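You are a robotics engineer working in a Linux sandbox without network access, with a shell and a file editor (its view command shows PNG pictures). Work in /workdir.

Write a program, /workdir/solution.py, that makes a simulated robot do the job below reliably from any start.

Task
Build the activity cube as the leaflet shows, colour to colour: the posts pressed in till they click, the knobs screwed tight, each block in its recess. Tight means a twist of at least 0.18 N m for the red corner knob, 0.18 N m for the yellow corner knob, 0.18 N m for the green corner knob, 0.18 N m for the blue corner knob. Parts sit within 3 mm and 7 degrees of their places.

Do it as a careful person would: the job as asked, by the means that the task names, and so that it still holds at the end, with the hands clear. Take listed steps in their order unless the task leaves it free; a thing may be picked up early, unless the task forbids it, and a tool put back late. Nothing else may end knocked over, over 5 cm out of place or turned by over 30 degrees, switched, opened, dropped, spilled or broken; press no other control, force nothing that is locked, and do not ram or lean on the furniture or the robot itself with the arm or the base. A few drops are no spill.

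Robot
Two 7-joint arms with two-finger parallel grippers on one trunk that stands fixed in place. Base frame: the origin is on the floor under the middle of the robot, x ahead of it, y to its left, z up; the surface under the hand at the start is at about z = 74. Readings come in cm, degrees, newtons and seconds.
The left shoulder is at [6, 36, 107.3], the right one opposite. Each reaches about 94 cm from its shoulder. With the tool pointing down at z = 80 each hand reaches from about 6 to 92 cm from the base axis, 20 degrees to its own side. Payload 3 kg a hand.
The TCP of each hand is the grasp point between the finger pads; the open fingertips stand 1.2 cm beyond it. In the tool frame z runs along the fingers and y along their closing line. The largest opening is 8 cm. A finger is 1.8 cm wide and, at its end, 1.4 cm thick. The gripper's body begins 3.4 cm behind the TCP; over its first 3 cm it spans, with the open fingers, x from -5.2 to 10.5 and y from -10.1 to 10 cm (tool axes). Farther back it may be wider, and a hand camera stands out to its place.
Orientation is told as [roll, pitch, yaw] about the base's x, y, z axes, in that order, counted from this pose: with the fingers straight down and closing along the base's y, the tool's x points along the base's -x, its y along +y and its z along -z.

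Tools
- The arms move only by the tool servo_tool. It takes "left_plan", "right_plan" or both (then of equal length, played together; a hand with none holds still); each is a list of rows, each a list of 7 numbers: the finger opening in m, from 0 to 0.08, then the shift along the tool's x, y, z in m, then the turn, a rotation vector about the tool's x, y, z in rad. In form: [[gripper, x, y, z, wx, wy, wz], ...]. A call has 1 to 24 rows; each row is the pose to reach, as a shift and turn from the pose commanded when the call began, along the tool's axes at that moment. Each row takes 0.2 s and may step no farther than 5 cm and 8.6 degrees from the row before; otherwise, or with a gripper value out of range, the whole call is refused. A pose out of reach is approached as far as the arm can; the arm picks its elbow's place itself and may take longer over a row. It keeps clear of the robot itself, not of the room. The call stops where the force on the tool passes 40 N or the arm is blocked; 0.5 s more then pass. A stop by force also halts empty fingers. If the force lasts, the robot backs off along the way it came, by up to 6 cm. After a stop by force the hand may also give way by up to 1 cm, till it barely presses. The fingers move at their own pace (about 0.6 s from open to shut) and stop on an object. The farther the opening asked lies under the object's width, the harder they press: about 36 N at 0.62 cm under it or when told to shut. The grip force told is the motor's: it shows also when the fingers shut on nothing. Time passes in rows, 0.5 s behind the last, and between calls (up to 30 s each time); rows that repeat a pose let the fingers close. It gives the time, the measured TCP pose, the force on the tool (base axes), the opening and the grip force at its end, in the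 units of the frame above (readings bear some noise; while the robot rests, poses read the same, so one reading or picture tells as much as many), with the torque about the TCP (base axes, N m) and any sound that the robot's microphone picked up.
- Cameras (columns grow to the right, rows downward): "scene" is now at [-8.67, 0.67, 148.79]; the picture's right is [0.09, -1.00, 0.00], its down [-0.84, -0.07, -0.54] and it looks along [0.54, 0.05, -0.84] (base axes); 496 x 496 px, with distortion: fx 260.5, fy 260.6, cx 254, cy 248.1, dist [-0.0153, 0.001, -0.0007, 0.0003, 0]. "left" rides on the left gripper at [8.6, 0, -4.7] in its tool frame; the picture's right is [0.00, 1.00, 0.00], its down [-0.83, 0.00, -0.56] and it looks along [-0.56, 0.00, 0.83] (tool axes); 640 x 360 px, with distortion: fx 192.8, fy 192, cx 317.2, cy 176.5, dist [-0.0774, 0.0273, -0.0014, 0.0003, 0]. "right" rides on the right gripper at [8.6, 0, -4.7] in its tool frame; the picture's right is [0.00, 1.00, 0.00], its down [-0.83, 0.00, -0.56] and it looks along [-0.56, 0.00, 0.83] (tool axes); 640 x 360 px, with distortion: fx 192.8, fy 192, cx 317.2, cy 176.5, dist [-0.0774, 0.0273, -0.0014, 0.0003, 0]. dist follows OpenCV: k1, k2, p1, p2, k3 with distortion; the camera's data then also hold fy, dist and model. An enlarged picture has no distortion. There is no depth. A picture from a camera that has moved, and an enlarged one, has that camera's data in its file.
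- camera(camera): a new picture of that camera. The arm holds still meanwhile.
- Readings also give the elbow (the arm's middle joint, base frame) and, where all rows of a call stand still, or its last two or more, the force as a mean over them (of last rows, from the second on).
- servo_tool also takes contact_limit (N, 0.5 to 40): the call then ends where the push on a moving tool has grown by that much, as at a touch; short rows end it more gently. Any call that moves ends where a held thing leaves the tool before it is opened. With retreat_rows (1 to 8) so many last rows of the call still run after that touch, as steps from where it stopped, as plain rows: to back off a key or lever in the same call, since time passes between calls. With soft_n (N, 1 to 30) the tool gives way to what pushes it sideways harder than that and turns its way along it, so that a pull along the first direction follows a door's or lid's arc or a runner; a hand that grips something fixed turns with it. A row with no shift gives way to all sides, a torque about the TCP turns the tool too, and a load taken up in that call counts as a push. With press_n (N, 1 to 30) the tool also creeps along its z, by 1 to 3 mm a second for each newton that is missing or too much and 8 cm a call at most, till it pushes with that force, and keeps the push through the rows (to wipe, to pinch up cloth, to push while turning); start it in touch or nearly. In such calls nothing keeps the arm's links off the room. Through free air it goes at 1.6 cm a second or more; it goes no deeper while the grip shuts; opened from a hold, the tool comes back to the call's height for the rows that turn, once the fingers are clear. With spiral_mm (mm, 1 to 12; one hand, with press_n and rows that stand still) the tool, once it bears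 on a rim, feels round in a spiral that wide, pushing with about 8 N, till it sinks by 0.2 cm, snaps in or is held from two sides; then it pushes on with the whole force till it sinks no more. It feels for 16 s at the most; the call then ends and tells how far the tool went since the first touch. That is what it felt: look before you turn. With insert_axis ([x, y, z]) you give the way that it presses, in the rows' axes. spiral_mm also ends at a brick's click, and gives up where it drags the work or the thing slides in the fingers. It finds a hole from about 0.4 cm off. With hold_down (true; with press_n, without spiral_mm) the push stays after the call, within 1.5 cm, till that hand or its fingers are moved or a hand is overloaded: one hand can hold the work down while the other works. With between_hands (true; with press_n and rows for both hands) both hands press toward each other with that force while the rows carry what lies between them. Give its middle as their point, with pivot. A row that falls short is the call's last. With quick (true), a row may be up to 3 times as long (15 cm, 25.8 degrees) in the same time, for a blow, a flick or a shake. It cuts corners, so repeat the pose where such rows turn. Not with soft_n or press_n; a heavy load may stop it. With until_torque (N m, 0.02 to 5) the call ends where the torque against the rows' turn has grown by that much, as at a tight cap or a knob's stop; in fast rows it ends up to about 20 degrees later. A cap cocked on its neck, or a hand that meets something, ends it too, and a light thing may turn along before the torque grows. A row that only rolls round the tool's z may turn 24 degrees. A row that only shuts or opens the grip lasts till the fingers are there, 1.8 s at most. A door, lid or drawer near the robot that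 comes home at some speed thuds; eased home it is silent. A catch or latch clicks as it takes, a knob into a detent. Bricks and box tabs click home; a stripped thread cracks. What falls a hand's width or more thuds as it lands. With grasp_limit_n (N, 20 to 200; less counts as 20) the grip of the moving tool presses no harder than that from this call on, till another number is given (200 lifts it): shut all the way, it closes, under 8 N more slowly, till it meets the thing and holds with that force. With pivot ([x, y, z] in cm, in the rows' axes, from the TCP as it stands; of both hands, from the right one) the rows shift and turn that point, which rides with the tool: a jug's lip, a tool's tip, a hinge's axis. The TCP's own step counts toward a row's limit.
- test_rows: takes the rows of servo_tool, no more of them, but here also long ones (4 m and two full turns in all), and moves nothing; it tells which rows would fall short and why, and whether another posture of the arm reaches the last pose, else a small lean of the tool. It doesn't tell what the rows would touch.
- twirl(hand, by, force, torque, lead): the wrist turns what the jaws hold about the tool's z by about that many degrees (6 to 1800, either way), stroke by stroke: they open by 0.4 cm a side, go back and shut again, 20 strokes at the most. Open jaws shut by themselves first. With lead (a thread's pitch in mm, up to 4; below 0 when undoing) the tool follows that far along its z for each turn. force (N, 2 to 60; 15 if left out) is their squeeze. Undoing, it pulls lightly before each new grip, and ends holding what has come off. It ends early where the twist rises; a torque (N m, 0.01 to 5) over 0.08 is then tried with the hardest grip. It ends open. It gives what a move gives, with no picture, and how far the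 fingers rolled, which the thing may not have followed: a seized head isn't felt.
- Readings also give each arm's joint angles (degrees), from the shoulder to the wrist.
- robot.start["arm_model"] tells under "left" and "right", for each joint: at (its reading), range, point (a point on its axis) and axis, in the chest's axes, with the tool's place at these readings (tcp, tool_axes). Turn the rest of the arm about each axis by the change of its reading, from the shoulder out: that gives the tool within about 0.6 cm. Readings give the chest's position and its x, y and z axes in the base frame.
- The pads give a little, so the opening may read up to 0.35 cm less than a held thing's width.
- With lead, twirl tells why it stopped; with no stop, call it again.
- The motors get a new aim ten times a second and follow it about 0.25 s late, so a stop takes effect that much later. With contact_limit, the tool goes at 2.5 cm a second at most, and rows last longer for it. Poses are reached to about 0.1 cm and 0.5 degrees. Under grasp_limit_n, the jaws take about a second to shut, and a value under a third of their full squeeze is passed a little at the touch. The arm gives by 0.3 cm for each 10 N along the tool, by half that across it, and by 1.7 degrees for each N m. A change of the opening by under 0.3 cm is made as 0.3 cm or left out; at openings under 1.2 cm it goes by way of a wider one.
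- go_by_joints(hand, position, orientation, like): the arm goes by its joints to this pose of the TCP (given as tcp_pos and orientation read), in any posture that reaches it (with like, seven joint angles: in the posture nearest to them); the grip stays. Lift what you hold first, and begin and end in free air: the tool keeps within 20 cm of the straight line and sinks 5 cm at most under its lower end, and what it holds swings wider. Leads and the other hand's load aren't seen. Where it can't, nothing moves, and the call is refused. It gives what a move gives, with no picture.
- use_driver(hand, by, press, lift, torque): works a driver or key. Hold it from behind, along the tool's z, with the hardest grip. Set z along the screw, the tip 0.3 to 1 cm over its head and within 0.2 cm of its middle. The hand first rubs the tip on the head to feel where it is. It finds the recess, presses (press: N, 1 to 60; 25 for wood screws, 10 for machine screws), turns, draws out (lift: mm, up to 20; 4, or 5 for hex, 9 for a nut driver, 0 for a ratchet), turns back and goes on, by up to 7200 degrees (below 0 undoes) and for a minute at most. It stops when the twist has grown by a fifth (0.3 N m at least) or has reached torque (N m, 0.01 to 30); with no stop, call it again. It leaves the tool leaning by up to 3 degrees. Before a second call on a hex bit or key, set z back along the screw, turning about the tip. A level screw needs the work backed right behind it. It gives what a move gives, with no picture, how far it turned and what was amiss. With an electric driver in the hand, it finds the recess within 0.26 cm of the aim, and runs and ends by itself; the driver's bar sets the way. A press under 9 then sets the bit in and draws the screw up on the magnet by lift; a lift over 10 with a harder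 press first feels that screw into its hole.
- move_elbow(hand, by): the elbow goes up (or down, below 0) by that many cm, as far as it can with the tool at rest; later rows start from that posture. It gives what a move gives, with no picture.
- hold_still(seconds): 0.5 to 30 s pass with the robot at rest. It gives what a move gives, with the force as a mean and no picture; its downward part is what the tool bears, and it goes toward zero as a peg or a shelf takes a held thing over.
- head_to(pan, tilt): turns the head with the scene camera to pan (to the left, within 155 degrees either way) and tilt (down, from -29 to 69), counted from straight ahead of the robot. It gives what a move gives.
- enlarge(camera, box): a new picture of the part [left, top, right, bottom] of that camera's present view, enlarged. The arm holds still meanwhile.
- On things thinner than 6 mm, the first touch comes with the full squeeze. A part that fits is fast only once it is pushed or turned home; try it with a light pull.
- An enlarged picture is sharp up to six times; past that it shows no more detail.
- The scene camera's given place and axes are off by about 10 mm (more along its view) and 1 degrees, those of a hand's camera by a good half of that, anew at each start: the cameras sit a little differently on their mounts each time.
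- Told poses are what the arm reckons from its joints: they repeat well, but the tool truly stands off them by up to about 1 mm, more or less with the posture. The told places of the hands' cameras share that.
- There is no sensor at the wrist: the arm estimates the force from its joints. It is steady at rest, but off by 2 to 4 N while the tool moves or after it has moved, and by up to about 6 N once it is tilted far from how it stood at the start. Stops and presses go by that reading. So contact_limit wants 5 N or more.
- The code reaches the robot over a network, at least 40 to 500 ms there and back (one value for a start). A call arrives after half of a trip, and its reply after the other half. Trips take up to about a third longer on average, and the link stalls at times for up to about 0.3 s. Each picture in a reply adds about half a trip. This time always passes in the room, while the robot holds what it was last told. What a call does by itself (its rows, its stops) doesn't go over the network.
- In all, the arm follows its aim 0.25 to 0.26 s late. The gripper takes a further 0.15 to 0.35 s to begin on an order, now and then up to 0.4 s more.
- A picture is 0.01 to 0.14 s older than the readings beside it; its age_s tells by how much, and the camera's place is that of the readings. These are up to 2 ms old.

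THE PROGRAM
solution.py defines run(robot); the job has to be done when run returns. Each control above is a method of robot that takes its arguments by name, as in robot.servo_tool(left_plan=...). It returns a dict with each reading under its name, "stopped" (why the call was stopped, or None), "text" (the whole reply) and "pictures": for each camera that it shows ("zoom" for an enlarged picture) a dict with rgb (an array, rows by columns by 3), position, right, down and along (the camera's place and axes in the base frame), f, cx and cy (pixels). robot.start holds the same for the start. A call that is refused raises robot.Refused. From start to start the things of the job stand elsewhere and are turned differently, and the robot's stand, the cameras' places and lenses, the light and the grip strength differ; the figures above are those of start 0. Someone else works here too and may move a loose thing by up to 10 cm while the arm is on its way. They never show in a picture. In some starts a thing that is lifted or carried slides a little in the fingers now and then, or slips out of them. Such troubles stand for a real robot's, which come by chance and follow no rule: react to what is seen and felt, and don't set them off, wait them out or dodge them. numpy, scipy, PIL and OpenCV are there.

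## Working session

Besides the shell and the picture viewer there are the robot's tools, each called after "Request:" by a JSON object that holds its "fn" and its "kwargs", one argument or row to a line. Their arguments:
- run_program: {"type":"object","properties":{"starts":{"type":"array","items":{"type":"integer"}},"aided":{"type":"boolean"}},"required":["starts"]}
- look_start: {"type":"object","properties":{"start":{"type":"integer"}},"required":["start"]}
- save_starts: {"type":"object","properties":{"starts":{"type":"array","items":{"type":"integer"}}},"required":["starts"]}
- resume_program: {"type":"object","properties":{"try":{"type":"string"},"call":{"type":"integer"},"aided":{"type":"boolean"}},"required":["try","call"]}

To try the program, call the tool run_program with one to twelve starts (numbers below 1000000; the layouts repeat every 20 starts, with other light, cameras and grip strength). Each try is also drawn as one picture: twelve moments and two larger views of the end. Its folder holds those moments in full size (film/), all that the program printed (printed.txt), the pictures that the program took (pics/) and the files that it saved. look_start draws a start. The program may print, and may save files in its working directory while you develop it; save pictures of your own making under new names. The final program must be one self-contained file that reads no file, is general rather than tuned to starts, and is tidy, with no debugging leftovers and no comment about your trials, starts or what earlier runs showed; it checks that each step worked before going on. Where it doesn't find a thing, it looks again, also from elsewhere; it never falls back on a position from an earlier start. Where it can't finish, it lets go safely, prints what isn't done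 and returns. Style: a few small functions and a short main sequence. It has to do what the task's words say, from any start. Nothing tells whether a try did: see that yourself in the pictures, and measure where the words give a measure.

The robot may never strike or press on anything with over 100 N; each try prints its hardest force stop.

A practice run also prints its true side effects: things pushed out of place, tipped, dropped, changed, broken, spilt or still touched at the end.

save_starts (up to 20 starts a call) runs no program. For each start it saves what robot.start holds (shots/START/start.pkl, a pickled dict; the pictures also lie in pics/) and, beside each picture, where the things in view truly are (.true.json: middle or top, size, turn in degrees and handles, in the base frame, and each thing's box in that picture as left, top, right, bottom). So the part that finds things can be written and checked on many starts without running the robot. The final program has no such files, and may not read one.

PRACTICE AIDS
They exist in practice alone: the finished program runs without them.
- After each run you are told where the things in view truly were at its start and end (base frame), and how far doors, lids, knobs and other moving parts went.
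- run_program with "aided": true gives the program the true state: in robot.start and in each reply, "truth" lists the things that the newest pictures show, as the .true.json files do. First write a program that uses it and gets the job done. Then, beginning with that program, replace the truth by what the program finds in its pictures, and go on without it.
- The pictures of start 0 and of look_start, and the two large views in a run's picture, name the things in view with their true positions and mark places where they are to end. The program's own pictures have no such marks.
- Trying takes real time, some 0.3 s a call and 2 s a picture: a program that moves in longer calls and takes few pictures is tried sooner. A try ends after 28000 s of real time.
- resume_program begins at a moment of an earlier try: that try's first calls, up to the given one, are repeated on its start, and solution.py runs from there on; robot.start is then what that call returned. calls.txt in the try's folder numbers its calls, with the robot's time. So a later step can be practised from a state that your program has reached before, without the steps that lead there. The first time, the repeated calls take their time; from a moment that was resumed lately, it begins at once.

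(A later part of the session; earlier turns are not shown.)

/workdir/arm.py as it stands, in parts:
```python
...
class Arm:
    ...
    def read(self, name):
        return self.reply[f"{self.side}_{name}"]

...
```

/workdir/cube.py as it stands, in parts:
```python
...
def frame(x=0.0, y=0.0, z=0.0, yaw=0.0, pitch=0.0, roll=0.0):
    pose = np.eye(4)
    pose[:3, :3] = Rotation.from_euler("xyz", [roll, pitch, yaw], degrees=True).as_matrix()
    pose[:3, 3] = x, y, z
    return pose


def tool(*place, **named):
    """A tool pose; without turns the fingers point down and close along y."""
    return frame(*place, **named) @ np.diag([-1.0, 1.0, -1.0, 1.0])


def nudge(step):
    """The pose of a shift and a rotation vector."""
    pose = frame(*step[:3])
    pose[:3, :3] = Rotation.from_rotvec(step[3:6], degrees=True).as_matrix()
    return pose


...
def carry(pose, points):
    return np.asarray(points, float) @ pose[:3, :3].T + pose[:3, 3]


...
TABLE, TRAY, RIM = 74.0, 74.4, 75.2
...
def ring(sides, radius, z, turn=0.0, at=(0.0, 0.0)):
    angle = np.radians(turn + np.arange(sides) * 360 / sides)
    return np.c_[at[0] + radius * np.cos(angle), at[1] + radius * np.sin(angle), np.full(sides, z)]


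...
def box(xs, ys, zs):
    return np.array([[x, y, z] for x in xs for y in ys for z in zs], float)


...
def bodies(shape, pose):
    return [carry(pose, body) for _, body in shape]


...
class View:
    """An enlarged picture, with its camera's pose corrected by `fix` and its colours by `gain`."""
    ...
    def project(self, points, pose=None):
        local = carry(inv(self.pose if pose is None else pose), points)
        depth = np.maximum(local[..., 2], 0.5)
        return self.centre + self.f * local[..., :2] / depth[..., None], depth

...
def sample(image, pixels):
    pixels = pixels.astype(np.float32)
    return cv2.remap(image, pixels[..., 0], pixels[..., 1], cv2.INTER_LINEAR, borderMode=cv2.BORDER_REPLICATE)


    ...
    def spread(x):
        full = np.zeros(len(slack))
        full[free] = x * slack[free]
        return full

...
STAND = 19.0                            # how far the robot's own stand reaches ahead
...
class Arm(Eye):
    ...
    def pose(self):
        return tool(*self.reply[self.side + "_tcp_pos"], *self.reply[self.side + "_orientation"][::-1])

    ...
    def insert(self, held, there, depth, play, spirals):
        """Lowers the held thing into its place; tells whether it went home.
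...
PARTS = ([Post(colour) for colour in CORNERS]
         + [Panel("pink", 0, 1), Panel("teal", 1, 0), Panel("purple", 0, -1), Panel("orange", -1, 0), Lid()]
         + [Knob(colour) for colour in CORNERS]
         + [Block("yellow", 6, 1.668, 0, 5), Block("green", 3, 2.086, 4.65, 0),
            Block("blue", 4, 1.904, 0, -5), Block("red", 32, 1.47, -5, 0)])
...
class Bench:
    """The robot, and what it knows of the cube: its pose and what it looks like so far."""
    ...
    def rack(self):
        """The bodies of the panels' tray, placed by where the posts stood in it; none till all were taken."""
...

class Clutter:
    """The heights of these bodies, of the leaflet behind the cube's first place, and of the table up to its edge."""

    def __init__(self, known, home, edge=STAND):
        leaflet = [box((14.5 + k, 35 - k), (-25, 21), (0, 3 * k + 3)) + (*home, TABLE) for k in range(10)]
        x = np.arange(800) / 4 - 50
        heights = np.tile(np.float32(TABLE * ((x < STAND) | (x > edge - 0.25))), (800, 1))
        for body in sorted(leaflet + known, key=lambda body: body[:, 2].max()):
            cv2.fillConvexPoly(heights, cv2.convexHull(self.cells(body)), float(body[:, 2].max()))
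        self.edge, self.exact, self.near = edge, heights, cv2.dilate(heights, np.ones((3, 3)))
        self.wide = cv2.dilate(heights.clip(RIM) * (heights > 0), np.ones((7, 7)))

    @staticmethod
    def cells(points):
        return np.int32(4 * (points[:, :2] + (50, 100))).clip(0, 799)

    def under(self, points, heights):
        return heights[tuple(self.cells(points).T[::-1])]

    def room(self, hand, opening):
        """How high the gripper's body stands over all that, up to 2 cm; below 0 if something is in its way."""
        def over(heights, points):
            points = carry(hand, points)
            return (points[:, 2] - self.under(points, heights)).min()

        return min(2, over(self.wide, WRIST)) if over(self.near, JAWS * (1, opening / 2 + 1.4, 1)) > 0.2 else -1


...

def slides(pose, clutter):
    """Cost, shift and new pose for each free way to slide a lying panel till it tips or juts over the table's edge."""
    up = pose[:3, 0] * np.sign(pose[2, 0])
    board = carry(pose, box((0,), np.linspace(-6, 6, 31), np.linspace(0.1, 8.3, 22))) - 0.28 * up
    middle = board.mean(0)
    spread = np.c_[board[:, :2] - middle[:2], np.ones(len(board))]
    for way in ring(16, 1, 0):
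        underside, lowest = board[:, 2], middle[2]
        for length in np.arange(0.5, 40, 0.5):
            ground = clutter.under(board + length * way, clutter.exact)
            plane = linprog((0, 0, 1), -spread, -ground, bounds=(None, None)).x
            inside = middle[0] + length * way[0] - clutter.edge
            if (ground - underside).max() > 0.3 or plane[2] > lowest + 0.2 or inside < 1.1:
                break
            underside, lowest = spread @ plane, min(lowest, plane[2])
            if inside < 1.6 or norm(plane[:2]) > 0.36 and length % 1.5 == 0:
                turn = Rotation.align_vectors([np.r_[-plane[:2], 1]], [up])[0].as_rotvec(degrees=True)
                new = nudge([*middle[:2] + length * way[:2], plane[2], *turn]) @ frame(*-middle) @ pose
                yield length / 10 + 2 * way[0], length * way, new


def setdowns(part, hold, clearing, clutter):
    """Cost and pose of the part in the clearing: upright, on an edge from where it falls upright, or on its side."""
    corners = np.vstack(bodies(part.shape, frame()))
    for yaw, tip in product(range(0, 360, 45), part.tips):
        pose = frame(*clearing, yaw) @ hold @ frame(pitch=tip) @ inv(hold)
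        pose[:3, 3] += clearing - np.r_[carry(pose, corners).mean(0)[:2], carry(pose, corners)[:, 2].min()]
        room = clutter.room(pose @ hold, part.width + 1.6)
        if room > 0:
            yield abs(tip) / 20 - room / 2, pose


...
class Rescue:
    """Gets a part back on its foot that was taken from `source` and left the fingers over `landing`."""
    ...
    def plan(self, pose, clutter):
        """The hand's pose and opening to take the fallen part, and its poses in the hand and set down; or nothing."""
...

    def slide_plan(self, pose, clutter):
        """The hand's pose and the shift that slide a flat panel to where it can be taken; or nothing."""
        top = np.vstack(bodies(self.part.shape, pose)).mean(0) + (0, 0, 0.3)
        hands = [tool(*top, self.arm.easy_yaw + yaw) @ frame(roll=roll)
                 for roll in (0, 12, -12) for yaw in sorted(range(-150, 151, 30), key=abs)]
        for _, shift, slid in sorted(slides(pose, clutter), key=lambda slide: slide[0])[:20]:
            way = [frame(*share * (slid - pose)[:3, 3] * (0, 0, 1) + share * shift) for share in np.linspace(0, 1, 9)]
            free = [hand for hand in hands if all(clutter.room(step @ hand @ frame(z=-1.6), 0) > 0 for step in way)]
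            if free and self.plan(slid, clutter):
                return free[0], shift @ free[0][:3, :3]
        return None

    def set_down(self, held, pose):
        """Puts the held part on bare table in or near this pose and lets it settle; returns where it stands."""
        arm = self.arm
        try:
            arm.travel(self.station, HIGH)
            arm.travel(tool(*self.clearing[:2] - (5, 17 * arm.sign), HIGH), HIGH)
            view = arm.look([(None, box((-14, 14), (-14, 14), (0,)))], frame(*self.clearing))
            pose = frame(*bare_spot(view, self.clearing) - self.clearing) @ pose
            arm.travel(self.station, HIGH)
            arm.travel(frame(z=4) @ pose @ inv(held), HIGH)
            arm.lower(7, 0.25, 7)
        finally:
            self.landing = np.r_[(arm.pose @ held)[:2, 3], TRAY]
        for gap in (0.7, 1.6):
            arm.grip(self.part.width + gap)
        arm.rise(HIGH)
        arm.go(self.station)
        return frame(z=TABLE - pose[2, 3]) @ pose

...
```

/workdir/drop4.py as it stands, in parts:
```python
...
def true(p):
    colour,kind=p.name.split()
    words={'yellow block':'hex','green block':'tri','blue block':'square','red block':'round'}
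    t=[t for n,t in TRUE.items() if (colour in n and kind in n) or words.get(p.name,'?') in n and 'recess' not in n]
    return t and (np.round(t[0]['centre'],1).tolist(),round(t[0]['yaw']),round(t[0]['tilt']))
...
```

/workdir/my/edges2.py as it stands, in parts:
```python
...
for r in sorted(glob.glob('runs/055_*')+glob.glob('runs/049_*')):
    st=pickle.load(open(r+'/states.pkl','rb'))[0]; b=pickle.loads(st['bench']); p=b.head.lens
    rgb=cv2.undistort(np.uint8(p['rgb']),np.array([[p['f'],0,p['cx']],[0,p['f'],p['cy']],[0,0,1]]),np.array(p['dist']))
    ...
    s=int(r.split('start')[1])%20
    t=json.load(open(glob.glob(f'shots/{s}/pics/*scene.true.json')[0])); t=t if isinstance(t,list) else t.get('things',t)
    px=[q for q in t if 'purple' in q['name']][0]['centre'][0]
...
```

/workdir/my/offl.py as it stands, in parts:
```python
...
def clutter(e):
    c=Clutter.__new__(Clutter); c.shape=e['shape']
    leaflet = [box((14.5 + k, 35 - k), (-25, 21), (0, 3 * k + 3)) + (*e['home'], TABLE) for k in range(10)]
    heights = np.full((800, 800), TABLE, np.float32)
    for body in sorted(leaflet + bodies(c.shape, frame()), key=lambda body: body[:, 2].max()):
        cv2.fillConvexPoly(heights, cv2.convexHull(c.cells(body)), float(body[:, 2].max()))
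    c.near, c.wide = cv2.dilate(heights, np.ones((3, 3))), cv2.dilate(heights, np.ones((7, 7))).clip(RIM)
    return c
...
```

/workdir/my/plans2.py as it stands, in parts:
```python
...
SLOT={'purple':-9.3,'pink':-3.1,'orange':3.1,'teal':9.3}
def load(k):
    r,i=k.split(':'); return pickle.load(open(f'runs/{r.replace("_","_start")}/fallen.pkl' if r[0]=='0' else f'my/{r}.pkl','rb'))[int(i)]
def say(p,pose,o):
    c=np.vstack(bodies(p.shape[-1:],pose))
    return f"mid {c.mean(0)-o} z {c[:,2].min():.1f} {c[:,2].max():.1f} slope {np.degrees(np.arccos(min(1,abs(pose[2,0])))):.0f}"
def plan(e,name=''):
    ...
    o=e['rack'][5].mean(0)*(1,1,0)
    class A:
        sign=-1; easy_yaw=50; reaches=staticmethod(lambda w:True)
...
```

```bash
cd /workdir && cat > my/dbg_slide.py <<'EOF'
import sys; sys.path.insert(0,'/workdir/my')
from plans2 import *
for k in sys.argv[1:]:
    e=load(k); p=[q for q in PARTS if q.name==e['part']][0]; b=Bench.__new__(Bench); b.home=e['home']; src=e['source']
    if 'rack' not in e:
        b.sources={q:frame(src[0,3]-SLOT[p.colour]+x,src[1,3]-10.5) for q,x in zip(PARTS,SLOT.values())}; e['rack']=b.rack()
    o=e['rack'][5].mean(0)*(1,1,0); clutter=Clutter(bodies(e['known'],frame())+e['rack'],b.home,o[0]-23.7); pose=e['pose']
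    up = pose[:3, 0] * np.sign(pose[2, 0])
    board = carry(pose, box((0,), np.linspace(-6, 6, 31), np.linspace(0.1, 8.3, 22))) - 0.28 * up
    middle = board.mean(0); spread = np.c_[board[:, :2] - middle[:2], np.ones(len(board))]
    g=clutter.under(board,clutter.exact); pl0=linprog((0,0,1),-spread,-g,bounds=(None,None)).x
    print(k,say(p,pose,o),'home',b.home-o[:2],'obs',(-up[:2]/up[2]).round(2).tolist(),middle[2].round(2),'model',pl0.round(2).tolist(),'max pen',(g-board[:,2]).max().round(2),'at',board[(g-board[:,2]).argmax()]-o)
    for way in ring(16,1,0):
        underside,lowest=spread@pl0,pl0[2]
        for length in np.arange(.5,40,.5):
            ground=clutter.under(board+length*way,clutter.exact); plane=linprog((0,0,1),-spread,-ground,bounds=(None,None)).x
            inside=middle[0]+length*way[0]-clutter.edge
            if (ground-underside).max()>.3 or plane[2]>lowest+.2 or inside<1.1: break
            underside,lowest=spread@plane,min(lowest,plane[2])
        print('   ',way[:2],length,'pen',(ground-underside).max().round(2),'at',(board+length*way)[(ground-underside).argmax()]-o,'rise',(plane[2]-lowest).round(2),'inside',inside.round(1))
EOF
python my/dbg_slide.py 037_0:0 037_1:1 055_4:0 055_0:1
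```

```text
037_0:0 mid [-17.   12.4  75.2] z 74.0 76.3 slope 10 home [ 0.8 34.8] obs [0.18, 0.0] 74.89 model [0.18, -0.0, 74.85] max pen -0.02 at [-21.7   7.   74. ]
    [1. 0.] 1.5 pen 0.11 at [-13.9  17.1  75.2] rise 0.21 inside 8.2
    [0.9 0.4] 2.0 pen 0.1 at [-13.9  18.3  75.1] rise 0.27 inside 8.6
    [0.7 0.7] 2.5 pen 0.07 at [-13.9  10.4  75.1] rise 0.25 inside 8.5
    [0.4 0.9] 5.0 pen 0.1 at [-13.9  18.5  75.1] rise 0.28 inside 8.7
    [0. 1.] 39.5 pen 0.0 at [-13.7  45.5  75.5] rise 0.0 inside 6.7
    [-0.4  0.9] 15.0 pen 0.0 at [-19.4  19.8  75.5] rise 0.0 inside 1.0
    [-0.7  0.7] 8.0 pen 0.0 at [-19.3  11.6  75.5] rise 0.0 inside 1.1
    [-0.9  0.4] 6.5 pen 0.0 at [-19.7   8.4  75.5] rise 0.0 inside 0.7
    [-1.  0.] 6.0 pen 0.0 at [-19.7   6.   75.5] rise 0.0 inside 0.7
    [-0.9 -0.4] 6.5 pen 0.0 at [-19.7   3.5  75.5] rise 0.0 inside 0.7
    [-0.7 -0.7] 8.0 pen 0.0 at [-19.3   0.3  75.5] rise 0.0 inside 1.1
    [-0.4 -0.9] 15.0 pen 0.0 at [-19.4  -7.9  75.5] rise 0.0 inside 1.0
    [-0. -1.] 14.5 pen 0.33 at [-12.4   1.8  75.7] rise 0.15 inside 6.7
    [ 0.4 -0.9] 4.0 pen 0.04 at [-13.9   3.7  75.2] rise 0.21 inside 8.3
    [ 0.7 -0.7] 2.5 pen 0.08 at [-13.9  16.1  75.1] rise 0.25 inside 8.5
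    [ 0.9 -0.4] 2.0 pen 0.1 at [-13.9   7.1  75.1] rise 0.27 inside 8.6
037_1:1 mid [-14.5  13.   75.4] z 74.0 76.8 slope 15 home [ 6.9 24.9] obs [0.25, -0.1] 75.16 model [0.34, -0.08, 75.65] max pen 0.88 at [-10.1  14.4  76.1]
    [1. 0.] 1.0 pen 0.24 at [-14.   18.4  74.5] rise 0.27 inside 10.3
    [0.9 0.4] 1.0 pen 0.16 at [-10.3  13.9  75.9] rise 0.22 inside 10.2
    [0.7 0.7] 1.5 pen 0.14 at [-13.9  18.5  74.6] rise 0.23 inside 10.4
    [0.4 0.9] 3.5 pen 0.06 at [-10.2  13.5  76.1] rise 0.21 inside 10.7
    [0. 1.] 39.5 pen 0.0 at [-12.8  45.5  76.2] rise 0.0 inside 9.3
    [-0.4  0.9] 21.5 pen 0.0 at [-18.2  33.4  76.2] rise 0.0 inside 1.1
    [-0.7  0.7] 12.0 pen 0.0 at [-18.5  22.   76.2] rise 0.0 inside 0.8
    [-0.9  0.4] 9.0 pen 0.0 at [-17.   20.3  76.2] rise 0.0 inside 1.0
    [-1.  0.] 8.5 pen 0.0 at [-18.5  13.5  76.2] rise 0.0 inside 0.8
    [-0.9 -0.4] 9.0 pen 0.0 at [-17.   13.4  76.2] rise 0.0 inside 1.0
    [-0.7 -0.7] 12.0 pen 0.0 at [-18.5   5.   76.2] rise 0.0 inside 0.8
    [-0.4 -0.9] 21.5 pen 0.0 at [-18.2  -6.4  76.2] rise 0.0 inside 1.1
    [-0. -1.] 5.5 pen 0.76 at [-10.3   7.3  76.2] rise 0.32 inside 9.3
    [ 0.4 -0.9] 1.5 pen 0.11 at [-10.3  14.1  75.8] rise 0.21 inside 9.9
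    [ 0.7 -0.7] 1.5 pen 0.19 at [-13.9  18.6  74.4] rise 0.27 inside 10.4
    [ 0.9 -0.4] 1.0 pen 0.22 at [-13.9  18.4  74.5] rise 0.25 inside 10.2
055_4:0 mid [13.3 10.6 76. ] z 74.0 78.0 slope 23 home [ 1.6 32.3] obs [-0.43, -0.0] 75.72 model [0.4, 0.02, 78.5] max pen 5.94 at [17.1  7.5 74.1]
    [1. 0.] 1.0 pen 2.85 at [18.   9.1 74.1] rise 0.2 inside 37.9
    [0.9 0.4] 1.0 pen 2.85 at [18.   7.9 74.1] rise 1.5 inside 37.8
    [0.7 0.7] 1.5 pen 2.68 at [18.2  7.4 74. ] rise 0.2 inside 37.9
    [0.4 0.9] 2.5 pen 2.68 at [18.  10.6 74.1] rise 0.7 inside 37.8
    [0. 1.] 7.0 pen 2.01 at [ 9.2 23.4 77.4] rise 0.46 inside 36.9
    [-0.4  0.9] 5.5 pen 0.15 at [10.2 14.4 76.1] rise 0.21 inside 34.8
    [-0.7  0.7] 3.0 pen 0.15 at [10.1 13.4 76.1] rise 0.3 inside 34.7
    [-0.9  0.4] 2.5 pen 0.29 at [10.2 14.3 76. ] rise 0.42 inside 34.6
    [-1.  0.] 2.0 pen 0.29 at [14.  16.7 74.5] rise 0.22 inside 34.9
    [-0.9 -0.4] 2.0 pen 0.26 at [10.2  6.5 76.2] rise 0.2 inside 35.0
    [-0.7 -0.7] 2.5 pen 0.15 at [ 9.9 14.3 76.3] rise 0.29 inside 35.1
    [-0.4 -0.9] 4.5 pen 0.15 at [14.  10.5 74.6] rise 0.26 inside 35.1
    [-0. -1.] 9.0 pen 0.63 at [10.  -4.6 77.1] rise 0.28 inside 36.9
    [ 0.4 -0.9] 3.0 pen 2.59 at [18.1  7.6 74.1] rise 0.76 inside 38.0
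    [ 0.7 -0.7] 1.5 pen 2.68 at [18.   9.7 74.1] rise 0.2 inside 37.9
    [ 0.9 -0.4] 1.5 pen 2.75 at [18.1  7.3 74.2] rise 0.42 inside 38.3
055_0:1 mid [-4.9 20.3 75.8] z 73.9 77.7 slope 15 home [ 0.7 34.8] obs [0.01, -0.27] 75.5 model [0.01, -0.26, 75.5] max pen 0.08 at [-9.1 26.  73.9]
    [1. 0.] 1.5 pen 0.9 at [-3.8 14.5 77. ] rise 0.45 inside 20.3
    [0.9 0.4] 0.5 pen 2.01 at [-0.5 26.4 74. ] rise 0.07 inside 19.3
    [0.7 0.7] 0.5 pen 2.01 at [-0.6 26.5 74. ] rise 0.09 inside 19.2
    [0.4 0.9] 0.5 pen 2.01 at [-0.8 26.6 74. ] rise 0.1 inside 19.0
    [0. 1.] 0.5 pen 2.01 at [-0.9 26.7 74. ] rise 0.1 inside 18.8
    [-0.4  0.9] 0.5 pen 2.01 at [-1.1 26.6 74. ] rise 0.1 inside 18.6
    [-0.7  0.7] 0.5 pen 2.01 at [-1.3 26.5 74. ] rise 0.09 inside 18.4
    [-0.9  0.4] 0.5 pen 2.01 at [-1.4 26.4 74. ] rise 0.07 inside 18.3
    [-1.  0.] 18.0 pen 0.0 at [-27.1  26.   73.9] rise 0.0 inside 0.8
    [-0.9 -0.4] 4.0 pen 0.11 at [-9.5 14.5 76.6] rise 0.23 inside 15.1
    [-0.7 -0.7] 2.5 pen 0.11 at [-2.5 14.4 76.7] rise 0.23 inside 17.0
    [-0.4 -0.9] 2.0 pen 0.22 at [-8.9 14.5 76.5] rise 0.29 inside 18.0
    [-0. -1.] 1.5 pen 0.21 at [-8.5 14.4 76.6] rise 0.22 inside 18.8
    [ 0.4 -0.9] 2.0 pen 0.11 at [-2.3 14.2 76.7] rise 0.23 inside 19.6
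    [ 0.7 -0.7] 2.5 pen 0.11 at [-2.1 14.3 76.6] rise 0.23 inside 20.6
    [ 0.9 -0.4] 4.0 pen 0.11 at [-2.1 14.5 76.6] rise 0.23 inside 22.5
```

```bash
cd /workdir && cat > my/leaf.py <<'EOF'
import sys,pickle,glob,json,cv2,re,numpy as np
sys.path.insert(0,'/workdir')
import cube as C, dev
from cube import *
ims=[]
for s in (0,1,2,4,5,6,7,8,9,10,11,3):
    r=f'runs/055_start{s}'
    st=pickle.load(open(r+'/states.pkl','rb'))[0]; b=pickle.loads(st['bench']); p=b.head.lens
    rgb=cv2.undistort(np.uint8(p['rgb']),np.array([[p['f'],0,p['cx']],[0,p['f'],p['cy']],[0,0,1]]),np.array(p['dist']))
    v=View({**p,'rgb':rgb},b.head.fix,b.head.gain)
    t=json.load(open(glob.glob(f'shots/{s}/pics/*scene.true.json')[0])); t=t if isinstance(t,list) else t.get('things',t)
    o=np.array([q for q in t if 'purple' in q['name']][0]['centre'][:2])+(9.3,-10.5)
    xs,ys=o[0]+np.arange(35,0,-.125),o[1]+np.arange(60,-2,-.125)
    X,Y=np.meshgrid(xs,ys,indexing='ij'); g=np.stack([X,Y,np.full(X.shape,74.)],-1)
    im=np.uint8(sample(v.rgb,v.project(g)[0]).clip(0,255))[...,::-1].copy()
    for x in (10,15,20,25): cv2.line(im,(0,int((35-x)*8)),(495,int((35-x)*8)),(0,0,255),1); cv2.putText(im,str(x),(2,int((35-x)*8)),0,.4,(0,0,255))
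    for y in (10,15,20,50): cv2.line(im,(int((60-y)*8),0),(int((60-y)*8),279),(255,0,0),1); cv2.putText(im,str(y),(int((60-y)*8),10),0,.4,(255,0,0))
    cv2.putText(im,f'{s} home {np.round(b.home-o,1)}',(60,270),0,.5,(0,0,0),2)
    ims.append(im)
cv2.imwrite('my/leaf.png',np.vstack([np.hstack(ims[i:i+3]) for i in range(0,12,3)]))
EOF
python my/leaf.py
```

```text
(no output)
```

View /workdir/my/leaf.png

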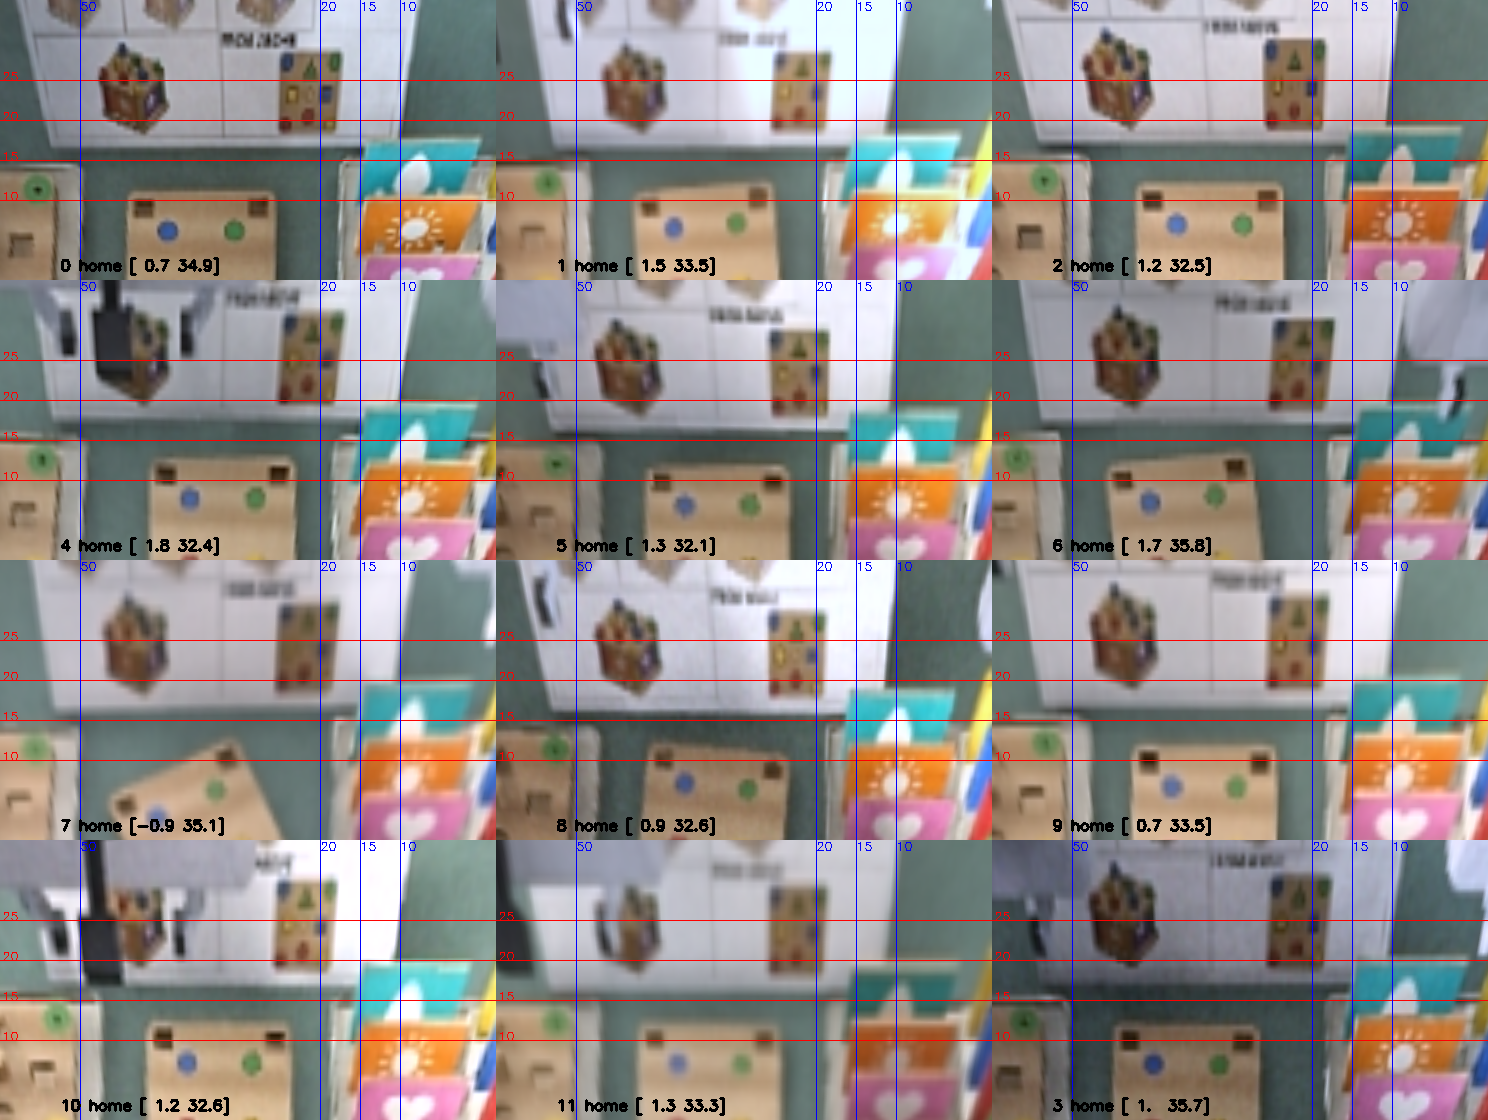

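```bash
cd /workdir && python - <<'EOF'
s=open('cube.py').read()
a=s.index("class Clutter:"); b=s.index("    @staticmethod\n    def cells")
s=s[:a]+'''class Clutter:
    """The heights of the table up to its edge, of these bodies on it, and of the leaflet behind the cube's home."""

    def __init__(self, known, home, edge=STAND):
        leaflet = [box((14.5 + k, 35 - k), (-25, 21), (0, 3 * k + 3)) + (*home, TABLE) for k in range(10)]
        x = np.arange(800) / 4 - 50
        table = np.tile(np.float32(TABLE * ((x < STAND) | (x > edge - 0.25))), (800, 1))
        self.edge, self.ground, heights = edge, self.raised(table, known), self.raised(table, known + leaflet)
        self.near = cv2.dilate(heights, np.ones((3, 3)))
        self.wide = cv2.dilate(heights.clip(RIM) * (heights > 0), np.ones((7, 7)))

    def raised(self, table, known):
        heights = table.copy()
        for body in sorted(known, key=lambda body: body[:, 2].max()):
            cv2.fillConvexPoly(heights, cv2.convexHull(self.cells(body)), float(body[:, 2].max()))
        return heights

'''+s[b:]
a=s.index("def slides(pose, clutter):"); b=s.index("def setdowns(")
s=s[:a]+'''def slides(pose, clutter):
    """Cost, shift and new pose for each free way to slide a lying panel till it tips or juts over the table's edge."""
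    up = pose[:3, 0] * np.sign(pose[2, 0])
    board = carry(pose, box((0,), np.linspace(-6, 6, 31), np.linspace(0.1, 8.3, 22))) - 0.28 * up
    middle = board.mean(0)
    spread = np.c_[board[:, :2] - middle[:2], np.ones(len(board))]
    for way in ring(16, 1, 0)[4:13]:
        underside, lowest = board[:, 2] + 0.2, middle[2] + 0.2
        for length in np.arange(0.5, 40, 0.5):
            ground = clutter.under(board + length * way, clutter.ground)
            plane = linprog((0, 0, 1), -spread, -ground, bounds=(None, None)).x     # its slopes and height at rest
            inside = middle[0] + length * way[0] - clutter.edge
            if (ground - underside).max() > 0.3 or plane[2] > lowest + 0.2 or inside < 1.1:
                break
            underside, lowest = spread @ plane, min(lowest, plane[2])
            if inside < 1.6 or norm(plane[:2]) > 0.36 and length % 1.5 == 0:
                shift = length * way + (0, 0, plane[2] - middle[2])
                turn = Rotation.align_vectors([np.r_[-plane[:2], 1]], [up])[0].as_rotvec(degrees=True)
                yield length / 10 + 2 * way[0], shift, nudge([*middle + shift, *turn]) @ frame(*-middle) @ pose


'''+s[b:]
a=s.index("    def slide_plan("); b=s.index("    def set_down(")
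s=s[:a]+'''    def slide_plan(self, pose, clutter):
        """The hand's pose and the shift that slide a flat panel to where it can be taken; or nothing."""
        top = np.vstack(bodies(self.part.shape, pose)).mean(0) + (0, 0, 0.3)
        hands = [tool(*top, self.arm.easy_yaw + yaw) @ frame(roll=roll)
                 for roll in (0, 12, -12) for yaw in sorted(range(-150, 151, 30), key=abs)]
        for _, shift, slid in sorted(slides(pose, clutter), key=lambda slide: slide[0])[:20]:
            free = [hand for hand in hands if all(clutter.room(frame(*way) @ hand @ frame(z=-1.8), 0) > 0
                                                  for way in (0 * shift, shift * (0.5, 0.5, 0), shift))]
            if free and self.plan(slid, clutter):
                return free[0], shift * (1, 1, 0) @ free[0][:3, :3]
        return None

'''+s[b:]
open('cube.py','w').write(s)
EOF
time python my/plans2.py r118:0 037_0:0 037_1:1 037_15:0 037_15:1 037_15:3 055_0:1 055_0:2 055_1:1 055_4:0 055_6:2 055_8:0 055_9:1
```

```text
r118:0 orange panel mid [-1.   8.3 77.2] z 76.9 77.6 slope 1
      mid [-11.6   8.3  76.8] z 74.1 79.4 slope 23 | askew 50 z [-0.2 -0.3 -0.9] y [-0.9 -0.4  0.3] hold [0.  4.7 1.4] [-0.  -0.8  0.6] tip 0.0
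      drag [-10.5   0.    0. ] yaw 50 [ 0.  0. -1.] plans 2 cpu 5
037_0:0 purple panel mid [-17.   12.4  75.2] z 74.0 76.3 slope 10
      NO WAY plans 12 cpu 25
037_1:1 purple panel mid [-14.5  13.   75.4] z 74.0 76.8 slope 15
      NO WAY plans 1 cpu 2
037_15:0 purple panel mid [-2.4 10.2 77.3] z 77.0 77.6 slope 0
      mid [-11.5  10.2  76.7] z 74.8 78.6 slope 22 | askew 52 z [-0.2  0.3 -0.9] y [-0.6  0.7  0.4] hold [0.  5.1 7.5] [-0.  -0.6 -0.8] tip 1.0
      drag [-9.  0.  0.] yaw 50 [ 0.2 -0.1 -1. ] plans 2 cpu 5
037_15:1 purple panel mid [-2.  12.8 77.3] z 77.0 77.6 slope 0
      mid [-6.2 14.6 77.2] z 74.6 79.9 slope 21 | askew 52 z [ 0.2  0.3 -0.9] y [ 0.1 -0.9 -0.3] hold [-0.  -5.3  7. ] [ 0.  1. -0.] tip 1.0
      drag [-4.2  1.7  0. ] yaw 80 [ 0.2 -0.  -1. ] plans 2 cpu 5
037_15:3 purple panel mid [-1.7 19.  76. ] z 73.9 78.1 slope 17
      NO WAY plans 1 cpu 2
055_0:1 orange panel mid [-4.9 20.3 75.8] z 73.9 77.7 slope 15
      NO WAY plans 2 cpu 4
055_0:2 orange panel mid [-6.6 20.3 75.7] z 74.0 77.5 slope 14
      NO WAY plans 2 cpu 4
055_1:1 orange panel mid [10.4 20.  75.3] z 74.0 76.6 slope 14
      NO WAY plans 1 cpu 2
055_4:0 teal panel mid [13.3 10.6 76. ] z 74.0 78.0 slope 23
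      NO WAY plans 1 cpu 3
055_6:2 teal panel mid [15.2  5.8 76.3] z 73.8 78.8 slope 23
      NO WAY plans 1 cpu 2
055_8:0 purple panel mid [-2.4 -0.1 76.3] z 76.0 76.6 slope 0
      NO WAY plans 1 cpu 2
055_9:1 purple panel mid [-6.8 25.5 76.3] z 76.0 76.6 slope 0
      NO WAY plans 1 cpu 2
real	1m4.518s
user	1m4.033s
sys	0m0.138s
```

```bash
cd /workdir && python - <<'EOF'
s=open('cube.py').read()
a=s.index("def slides(pose, clutter):"); b=s.index("def setdowns(")
s=s[:a]+'''def slides(pose, clutter):
    """Cost, shift and new pose for each free way to slide a lying panel till it tips or juts over the table's edge."""
    up, heights = pose[:3, 0] * np.sign(pose[2, 0]), clutter.ground.copy()
    board = carry(pose, box((0,), np.arange(-6.4, 6.5, 0.16), np.arange(-0.3, 8.8, 0.16))) - 0.28 * up
    np.minimum.at(heights, clutter.index(board), board[:, 2].clip(TABLE))       # nothing reaches through it
    board = carry(pose, box((0,), np.linspace(-6, 6, 41), np.linspace(0.1, 8.3, 28))) - 0.28 * up
    middle = board.mean(0)
    spread = np.c_[board[:, :2] - middle[:2], np.ones(len(board))]
    for way in ring(16, 1, 0)[4:13]:
        underside, lowest = board[:, 2] + 0.2, middle[2] + 0.2
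        for length in np.arange(0.5, 40, 0.5):
            ground = heights[clutter.index(board + length * way)]
            plane = linprog((0, 0, 1), -spread, -ground, bounds=(None, None)).x     # its slopes and height at rest
            inside = middle[0] + length * way[0] - clutter.edge
            if (ground - underside).max() > 0.3 or plane[2] > lowest + 0.2 or inside < 1.1:
                DBG and print('      way',way[:2],length,(ground - underside).max().round(2),(board + length * way)[(ground - underside).argmax()]-DBG[0],(plane[2]-lowest).round(2),inside.round(1))
                break
            underside, lowest = spread @ plane, min(lowest, plane[2])
            if inside < 1.6 or norm(plane[:2]) > 0.36 and length % 1.5 == 0:
                shift = length * way + (0, 0, plane[2] - middle[2])
                turn = Rotation.align_vectors([np.r_[-plane[:2], 1]], [up])[0].as_rotvec(degrees=True)
                yield length / 10 + 2 * way[0], shift, nudge([*middle + shift, *turn]) @ frame(*-middle) @ pose


DBG=[]
'''+s[b:]
s=s.replace('''    def under(self, points, heights):
        return heights[tuple(self.cells(points).T[::-1])]
''','''    def index(self, points):
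        return tuple(self.cells(points).T[::-1])
''').replace("self.under(points, heights)","heights[self.index(points)]")
open('cube.py','w').write(s)
EOF
sed -i "s/^    class A:/    C.DBG[:]=[o] if DEBUG else []\n    class A:/; s/^SLOT=/import os; DEBUG=os.environ.get('D')\nSLOT=/" my/plans2.py
D=1 python my/plans2.py 037_1:1 037_15:3 055_1:1 055_4:0 055_6:2 055_8:0 055_9:1
```

```text
037_1:1 purple panel mid [-14.5  13.   75.4] z 74.0 76.8 slope 15
      way [-0.4  0.9] 21.5 0.0 [-21.   25.9  76.2] 0.0 1.1
      way [-0.7  0.7] 12.0 0.0 [-21.3  14.5  76.2] 0.0 0.8
      way [-0.9  0.4] 9.0 0.0 [-21.1   9.5  76.2] 0.0 1.0
      way [-1.  0.] 8.5 0.0 [-21.3   6.   76.2] 0.0 0.8
      way [-0.9 -0.4] 9.0 0.0 [-21.1   2.6  76.2] 0.0 1.0
      way [-0.7 -0.7] 12.0 0.0 [-21.3  -2.5  76.2] 0.0 0.8
      way [-0.4 -0.9] 21.5 0.0 [-21.  -13.8  76.2] 0.0 1.1
      way [-0. -1.] 1.5 0.55 [-9.4 13.5 76.2] 0.29 9.3
      NO WAY plans 12 cpu 27
037_15:3 purple panel mid [-1.7 19.  76. ] z 73.9 78.1 slope 17
      way [0. 1.] 0.5 10.28 [ 2.1 25.3 74. ] 3.95 22.0
      way [-0.4  0.9] 0.5 1.85 [ 2.  25.3 74. ] 0.61 21.8
      way [-0.7  0.7] 1.0 2.01 [-6.8 25.1 74. ] 0.91 21.3
      way [-0.9  0.4] 0.5 1.82 [-6.5 24.6 74. ] 0.61 21.6
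      way [-1.  0.] 0.5 1.82 [-6.6 24.4 74. ] 0.62 21.5
      way [-0.9 -0.4] 0.5 1.82 [-6.5 24.2 74. ] 0.62 21.6
      way [-0.7 -0.7] 1.0 1.89 [-6.8 23.7 74. ] 0.49 21.3
      way [-0.4 -0.9] 2.0 0.19 [-2.5 14.4 76.5] 0.24 21.2
      way [-0. -1.] 2.0 0.2 [-4.2 14.5 76.5] 0.31 22.0
      NO WAY plans 1 cpu 2
055_1:1 orange panel mid [10.4 20.  75.3] z 74.0 76.6 slope 14
      way [0. 1.] 1.0 2.0 [ 7.4 24.9 74. ] 0.81 34.1
      way [-0.4  0.9] 1.0 2.02 [ 7.3 24.9 74. ] 0.81 33.7
      way [-0.7  0.7] 1.0 2.02 [ 3.7 24.6 74. ] 0.72 33.4
      way [-0.9  0.4] 1.5 1.93 [ 3.6 24.5 74. ] 0.75 32.7
      way [-1.  0.] 33.0 0.0 [-16.6  16.   76. ] 0.0 1.1
      way [-0.9 -0.4] 3.0 0.09 [ 3.7 18.7 75. ] 0.28 31.3
      way [-0.7 -0.7] 1.5 0.16 [ 3.6 18.8 75. ] 0.26 33.0
      way [-0.4 -0.9] 1.5 0.17 [ 3.8 18.7 74.9] 0.24 33.5
      way [-0. -1.] 1.5 0.64 [10.1 14.5 76. ] 0.4 34.1
      NO WAY plans 1 cpu 2
055_4:0 teal panel mid [13.3 10.6 76. ] z 74.0 78.0 slope 23
      way [0. 1.] 8.0 8.17 [ 9.7 24.4 77.2] 3.66 36.9
      way [-0.4  0.9] 2.0 0.12 [10.2  7.5 76.7] 0.25 36.1
      way [-0.7  0.7] 1.5 0.16 [14.  17.4 74.9] 0.32 35.8
      way [-0.9  0.4] 1.5 0.23 [10.1  6.9 76.4] 0.38 35.5
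      way [-1.  0.] 1.0 0.23 [10.2  6.9 76.6] 0.24 35.9
      way [-0.9 -0.4] 1.5 0.22 [14.  14.3 74.8] 0.38 35.5
      way [-0.7 -0.7] 1.5 0.16 [14.  15.  74.9] 0.31 35.8
      way [-0.4 -0.9] 2.0 0.11 [10.1  6.8 76.7] 0.23 36.1
      NO WAY plans 1 cpu 3
055_6:2 teal panel mid [15.2  5.8 76.3] z 73.8 78.8 slope 23
      way [0. 1.] 2.5 0.68 [10.2 13.3 78.3] 0.34 38.8
      way [-0.4  0.9] 2.5 0.51 [10.1 13.3 77.9] 0.38 37.8
      way [-0.7  0.7] 1.5 0.57 [10.3  7.5 77.7] 0.36 37.7
      way [-0.9  0.4] 1.0 0.61 [10.2  6.5 77.7] 0.28 37.9
      way [-1.  0.] 1.0 0.65 [10.3  6.7 77.7] 0.31 37.8
      way [-0.9 -0.4] 1.0 0.64 [10.3  6.9 77.8] 0.31 37.9
      way [-0.7 -0.7] 1.0 0.63 [10.3  7.5 77.8] 0.3 38.1
      way [-0.4 -0.9] 1.0 0.61 [10.3  7.5 78. ] 0.27 38.4
      way [-0. -1.] 3.0 0.58 [10.3  7.5 78.2] 0.29 38.8
      NO WAY plans 1 cpu 2
055_8:0 purple panel mid [-2.4 -0.1 76.3] z 76.0 76.6 slope 0
      way [0. 1.] 0.5 6.59 [ 3.4  4.4 76. ] 2.37 21.3
      way [-0.4  0.9] 0.5 6.6 [ 3.5  4.4 76. ] 2.37 21.1
      way [-0.7  0.7] 1.0 6.84 [ 3.   4.6 76. ] 2.61 20.6
      way [-0.9  0.4] 1.0 1.42 [-9.3 -3.8 76.1] 0.41 20.4
      way [-1.  0.] 1.0 1.42 [-9.4 -3.9 76.1] 0.53 20.3
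      way [-0.9 -0.4] 1.0 1.43 [-9.  -3.7 76.1] 0.64 20.4
      way [-0.7 -0.7] 1.0 1.43 [-9.1 -3.7 76.1] 0.72 20.6
      way [-0.4 -0.9] 0.5 1.2 [ 2.5 -4.8 76. ] 0.31 21.1
      way [-0. -1.] 0.5 1.23 [-7.8 -4.7 76.1] 0.34 21.3
      NO WAY plans 1 cpu 2
055_9:1 purple panel mid [-6.8 25.5 76.3] z 76.0 76.6 slope 0
      way [0. 1.] 1.5 8.4 [-11.2  26.3  76. ] 4.2 16.9
      way [-0.4  0.9] 1.0 8.4 [-11.6  25.7  76. ] 4.2 16.6
      way [-0.7  0.7] 0.5 8.2 [-11.2  26.3  76. ] 4.0 16.6
      way [-0.9  0.4] 0.5 8.2 [-11.5  25.6  76. ] 4.0 16.5
      way [-1.  0.] 0.5 8.2 [-11.5  25.7  76. ] 4.0 16.4
      way [-0.9 -0.4] 0.5 8.2 [-11.2  26.3  76. ] 3.99 16.5
      way [-0.7 -0.7] 1.0 8.4 [-11.5  25.5  76. ] 4.17 16.2
      way [-0.4 -0.9] 3.0 8.24 [-11.2  26.4  76. ] 4.08 15.8
      way [-0. -1.] 5.5 1.93 [-4.1 14.  76. ] 0.92 16.9
      NO WAY plans 1 cpu 2
```

```bash
cd /workdir && cat > my/t_teal.py <<'EOF'
import sys; sys.path.insert(0,'/workdir/my')
from plans2 import *
e=load('055_4:0'); p=PARTS[5]; b=Bench.__new__(Bench); b.home=e['home']; o=e['rack'][5].mean(0)*(1,1,0)
clutter=Clutter(bodies(e['known'],frame())+e['rack'],b.home,o[0]-23.7)
class A:
    sign=-1; easy_yaw=50; reaches=staticmethod(lambda w:True)
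R=Rescue(b,A,p,None,None)
print([(s[1].round(1).tolist(),say(p,s[2],o)[-8:]) for s in slides(e['pose'],clutter)])
for dy in (-3,-4.5,-6,-7.5,-9,-12,3,6):
    pose=frame(0,dy)@e['pose']; r=R.plan(pose,clutter)
    if not r: print(dy,None); continue
    h,op,held,rest=r; ask=np.degrees(np.arccos(min(1,abs((pose@inv(held))[:3,1]@h[:3,1]))))
    print(dy,f'| askew {ask:.0f} z',h[:3,2],'y',h[:3,1],'hold',inv(held)[:3,3],inv(held)[:3,2],'tip',rest[2,2].round(1))
EOF
python my/t_teal.py; python - <<'EOF'
import sys,pickle,cv2,numpy as np
sys.path.insert(0,'/workdir')
from cube import *
for s in (1,5,9,11):
    b=pickle.loads(pickle.load(open(f'runs/055_start{s}/states.pkl','rb'))[0]['bench']); p=b.head.lens
    rgb=cv2.undistort(np.uint8(p['rgb']),np.array([[p['f'],0,p['cx']],[0,p['f'],p['cy']],[0,0,1]]),np.array(p['dist']))
    v=View({**p,'rgb':rgb},b.head.fix,b.head.gain)
    g=box(np.arange(10,30,.25),np.arange(-15,16),(74,)).reshape(-1,31,3); t=np.median(sample(v.rgb,v.project(g)[0]),1).mean(1)
    print(s,g[np.abs(np.diff(t)).argmax(),0,0], t[::6].round())
EOF
```

```text
[([0.0, 1.5, 0.0], 'slope 23'), ([0.0, 3.0, 0.0], 'slope 23'), ([0.0, 4.5, -0.0], 'slope 22'), ([0.0, 6.0, -0.0], 'slope 22'), ([-0.6, 1.4, 0.2], 'slope 23'), ([-0.6, -1.4, 0.2], 'slope 22'), ([-0.0, -1.5, 0.0], 'slope 22'), ([-0.0, -3.0, 0.0], 'slope 23'), ([-0.0, -4.5, 0.0], 'slope 23'), ([-0.0, -6.0, 0.0], 'slope 23'), ([-0.0, -7.5, 0.0], 'slope 22'), ([-0.0, -9.0, 0.0], 'slope 22')]
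-3 None
-4.5 None
-6 None
-7.5 None
-9 None
-12 | askew 52 z [ 0.2  0.3 -0.9] y [-1.  -0.1 -0.3] hold [0.  1.8 0.8] [-0.  -0.3  0.9] tip 0.0
3 None
6 None
1 23.0 [ 62.  63.  61.  61.  60.  64.  78.  64.  84. 148. 104. 151. 145. 107.]
5 23.5 [ 52.  51.  50.  51.  49.  71.  73.  70.  54.  95.  93. 115. 135. 118.]
9 29.5 [ 58.  57.  57.  57.  66.  78.  79.  85.  86.  81.  55.  94. 111.  92.]
11 28.5 [ 61.  60.  60.  59.  59.  69.  75.  82.  81.  85.  77.  56.  88. 117.]
```

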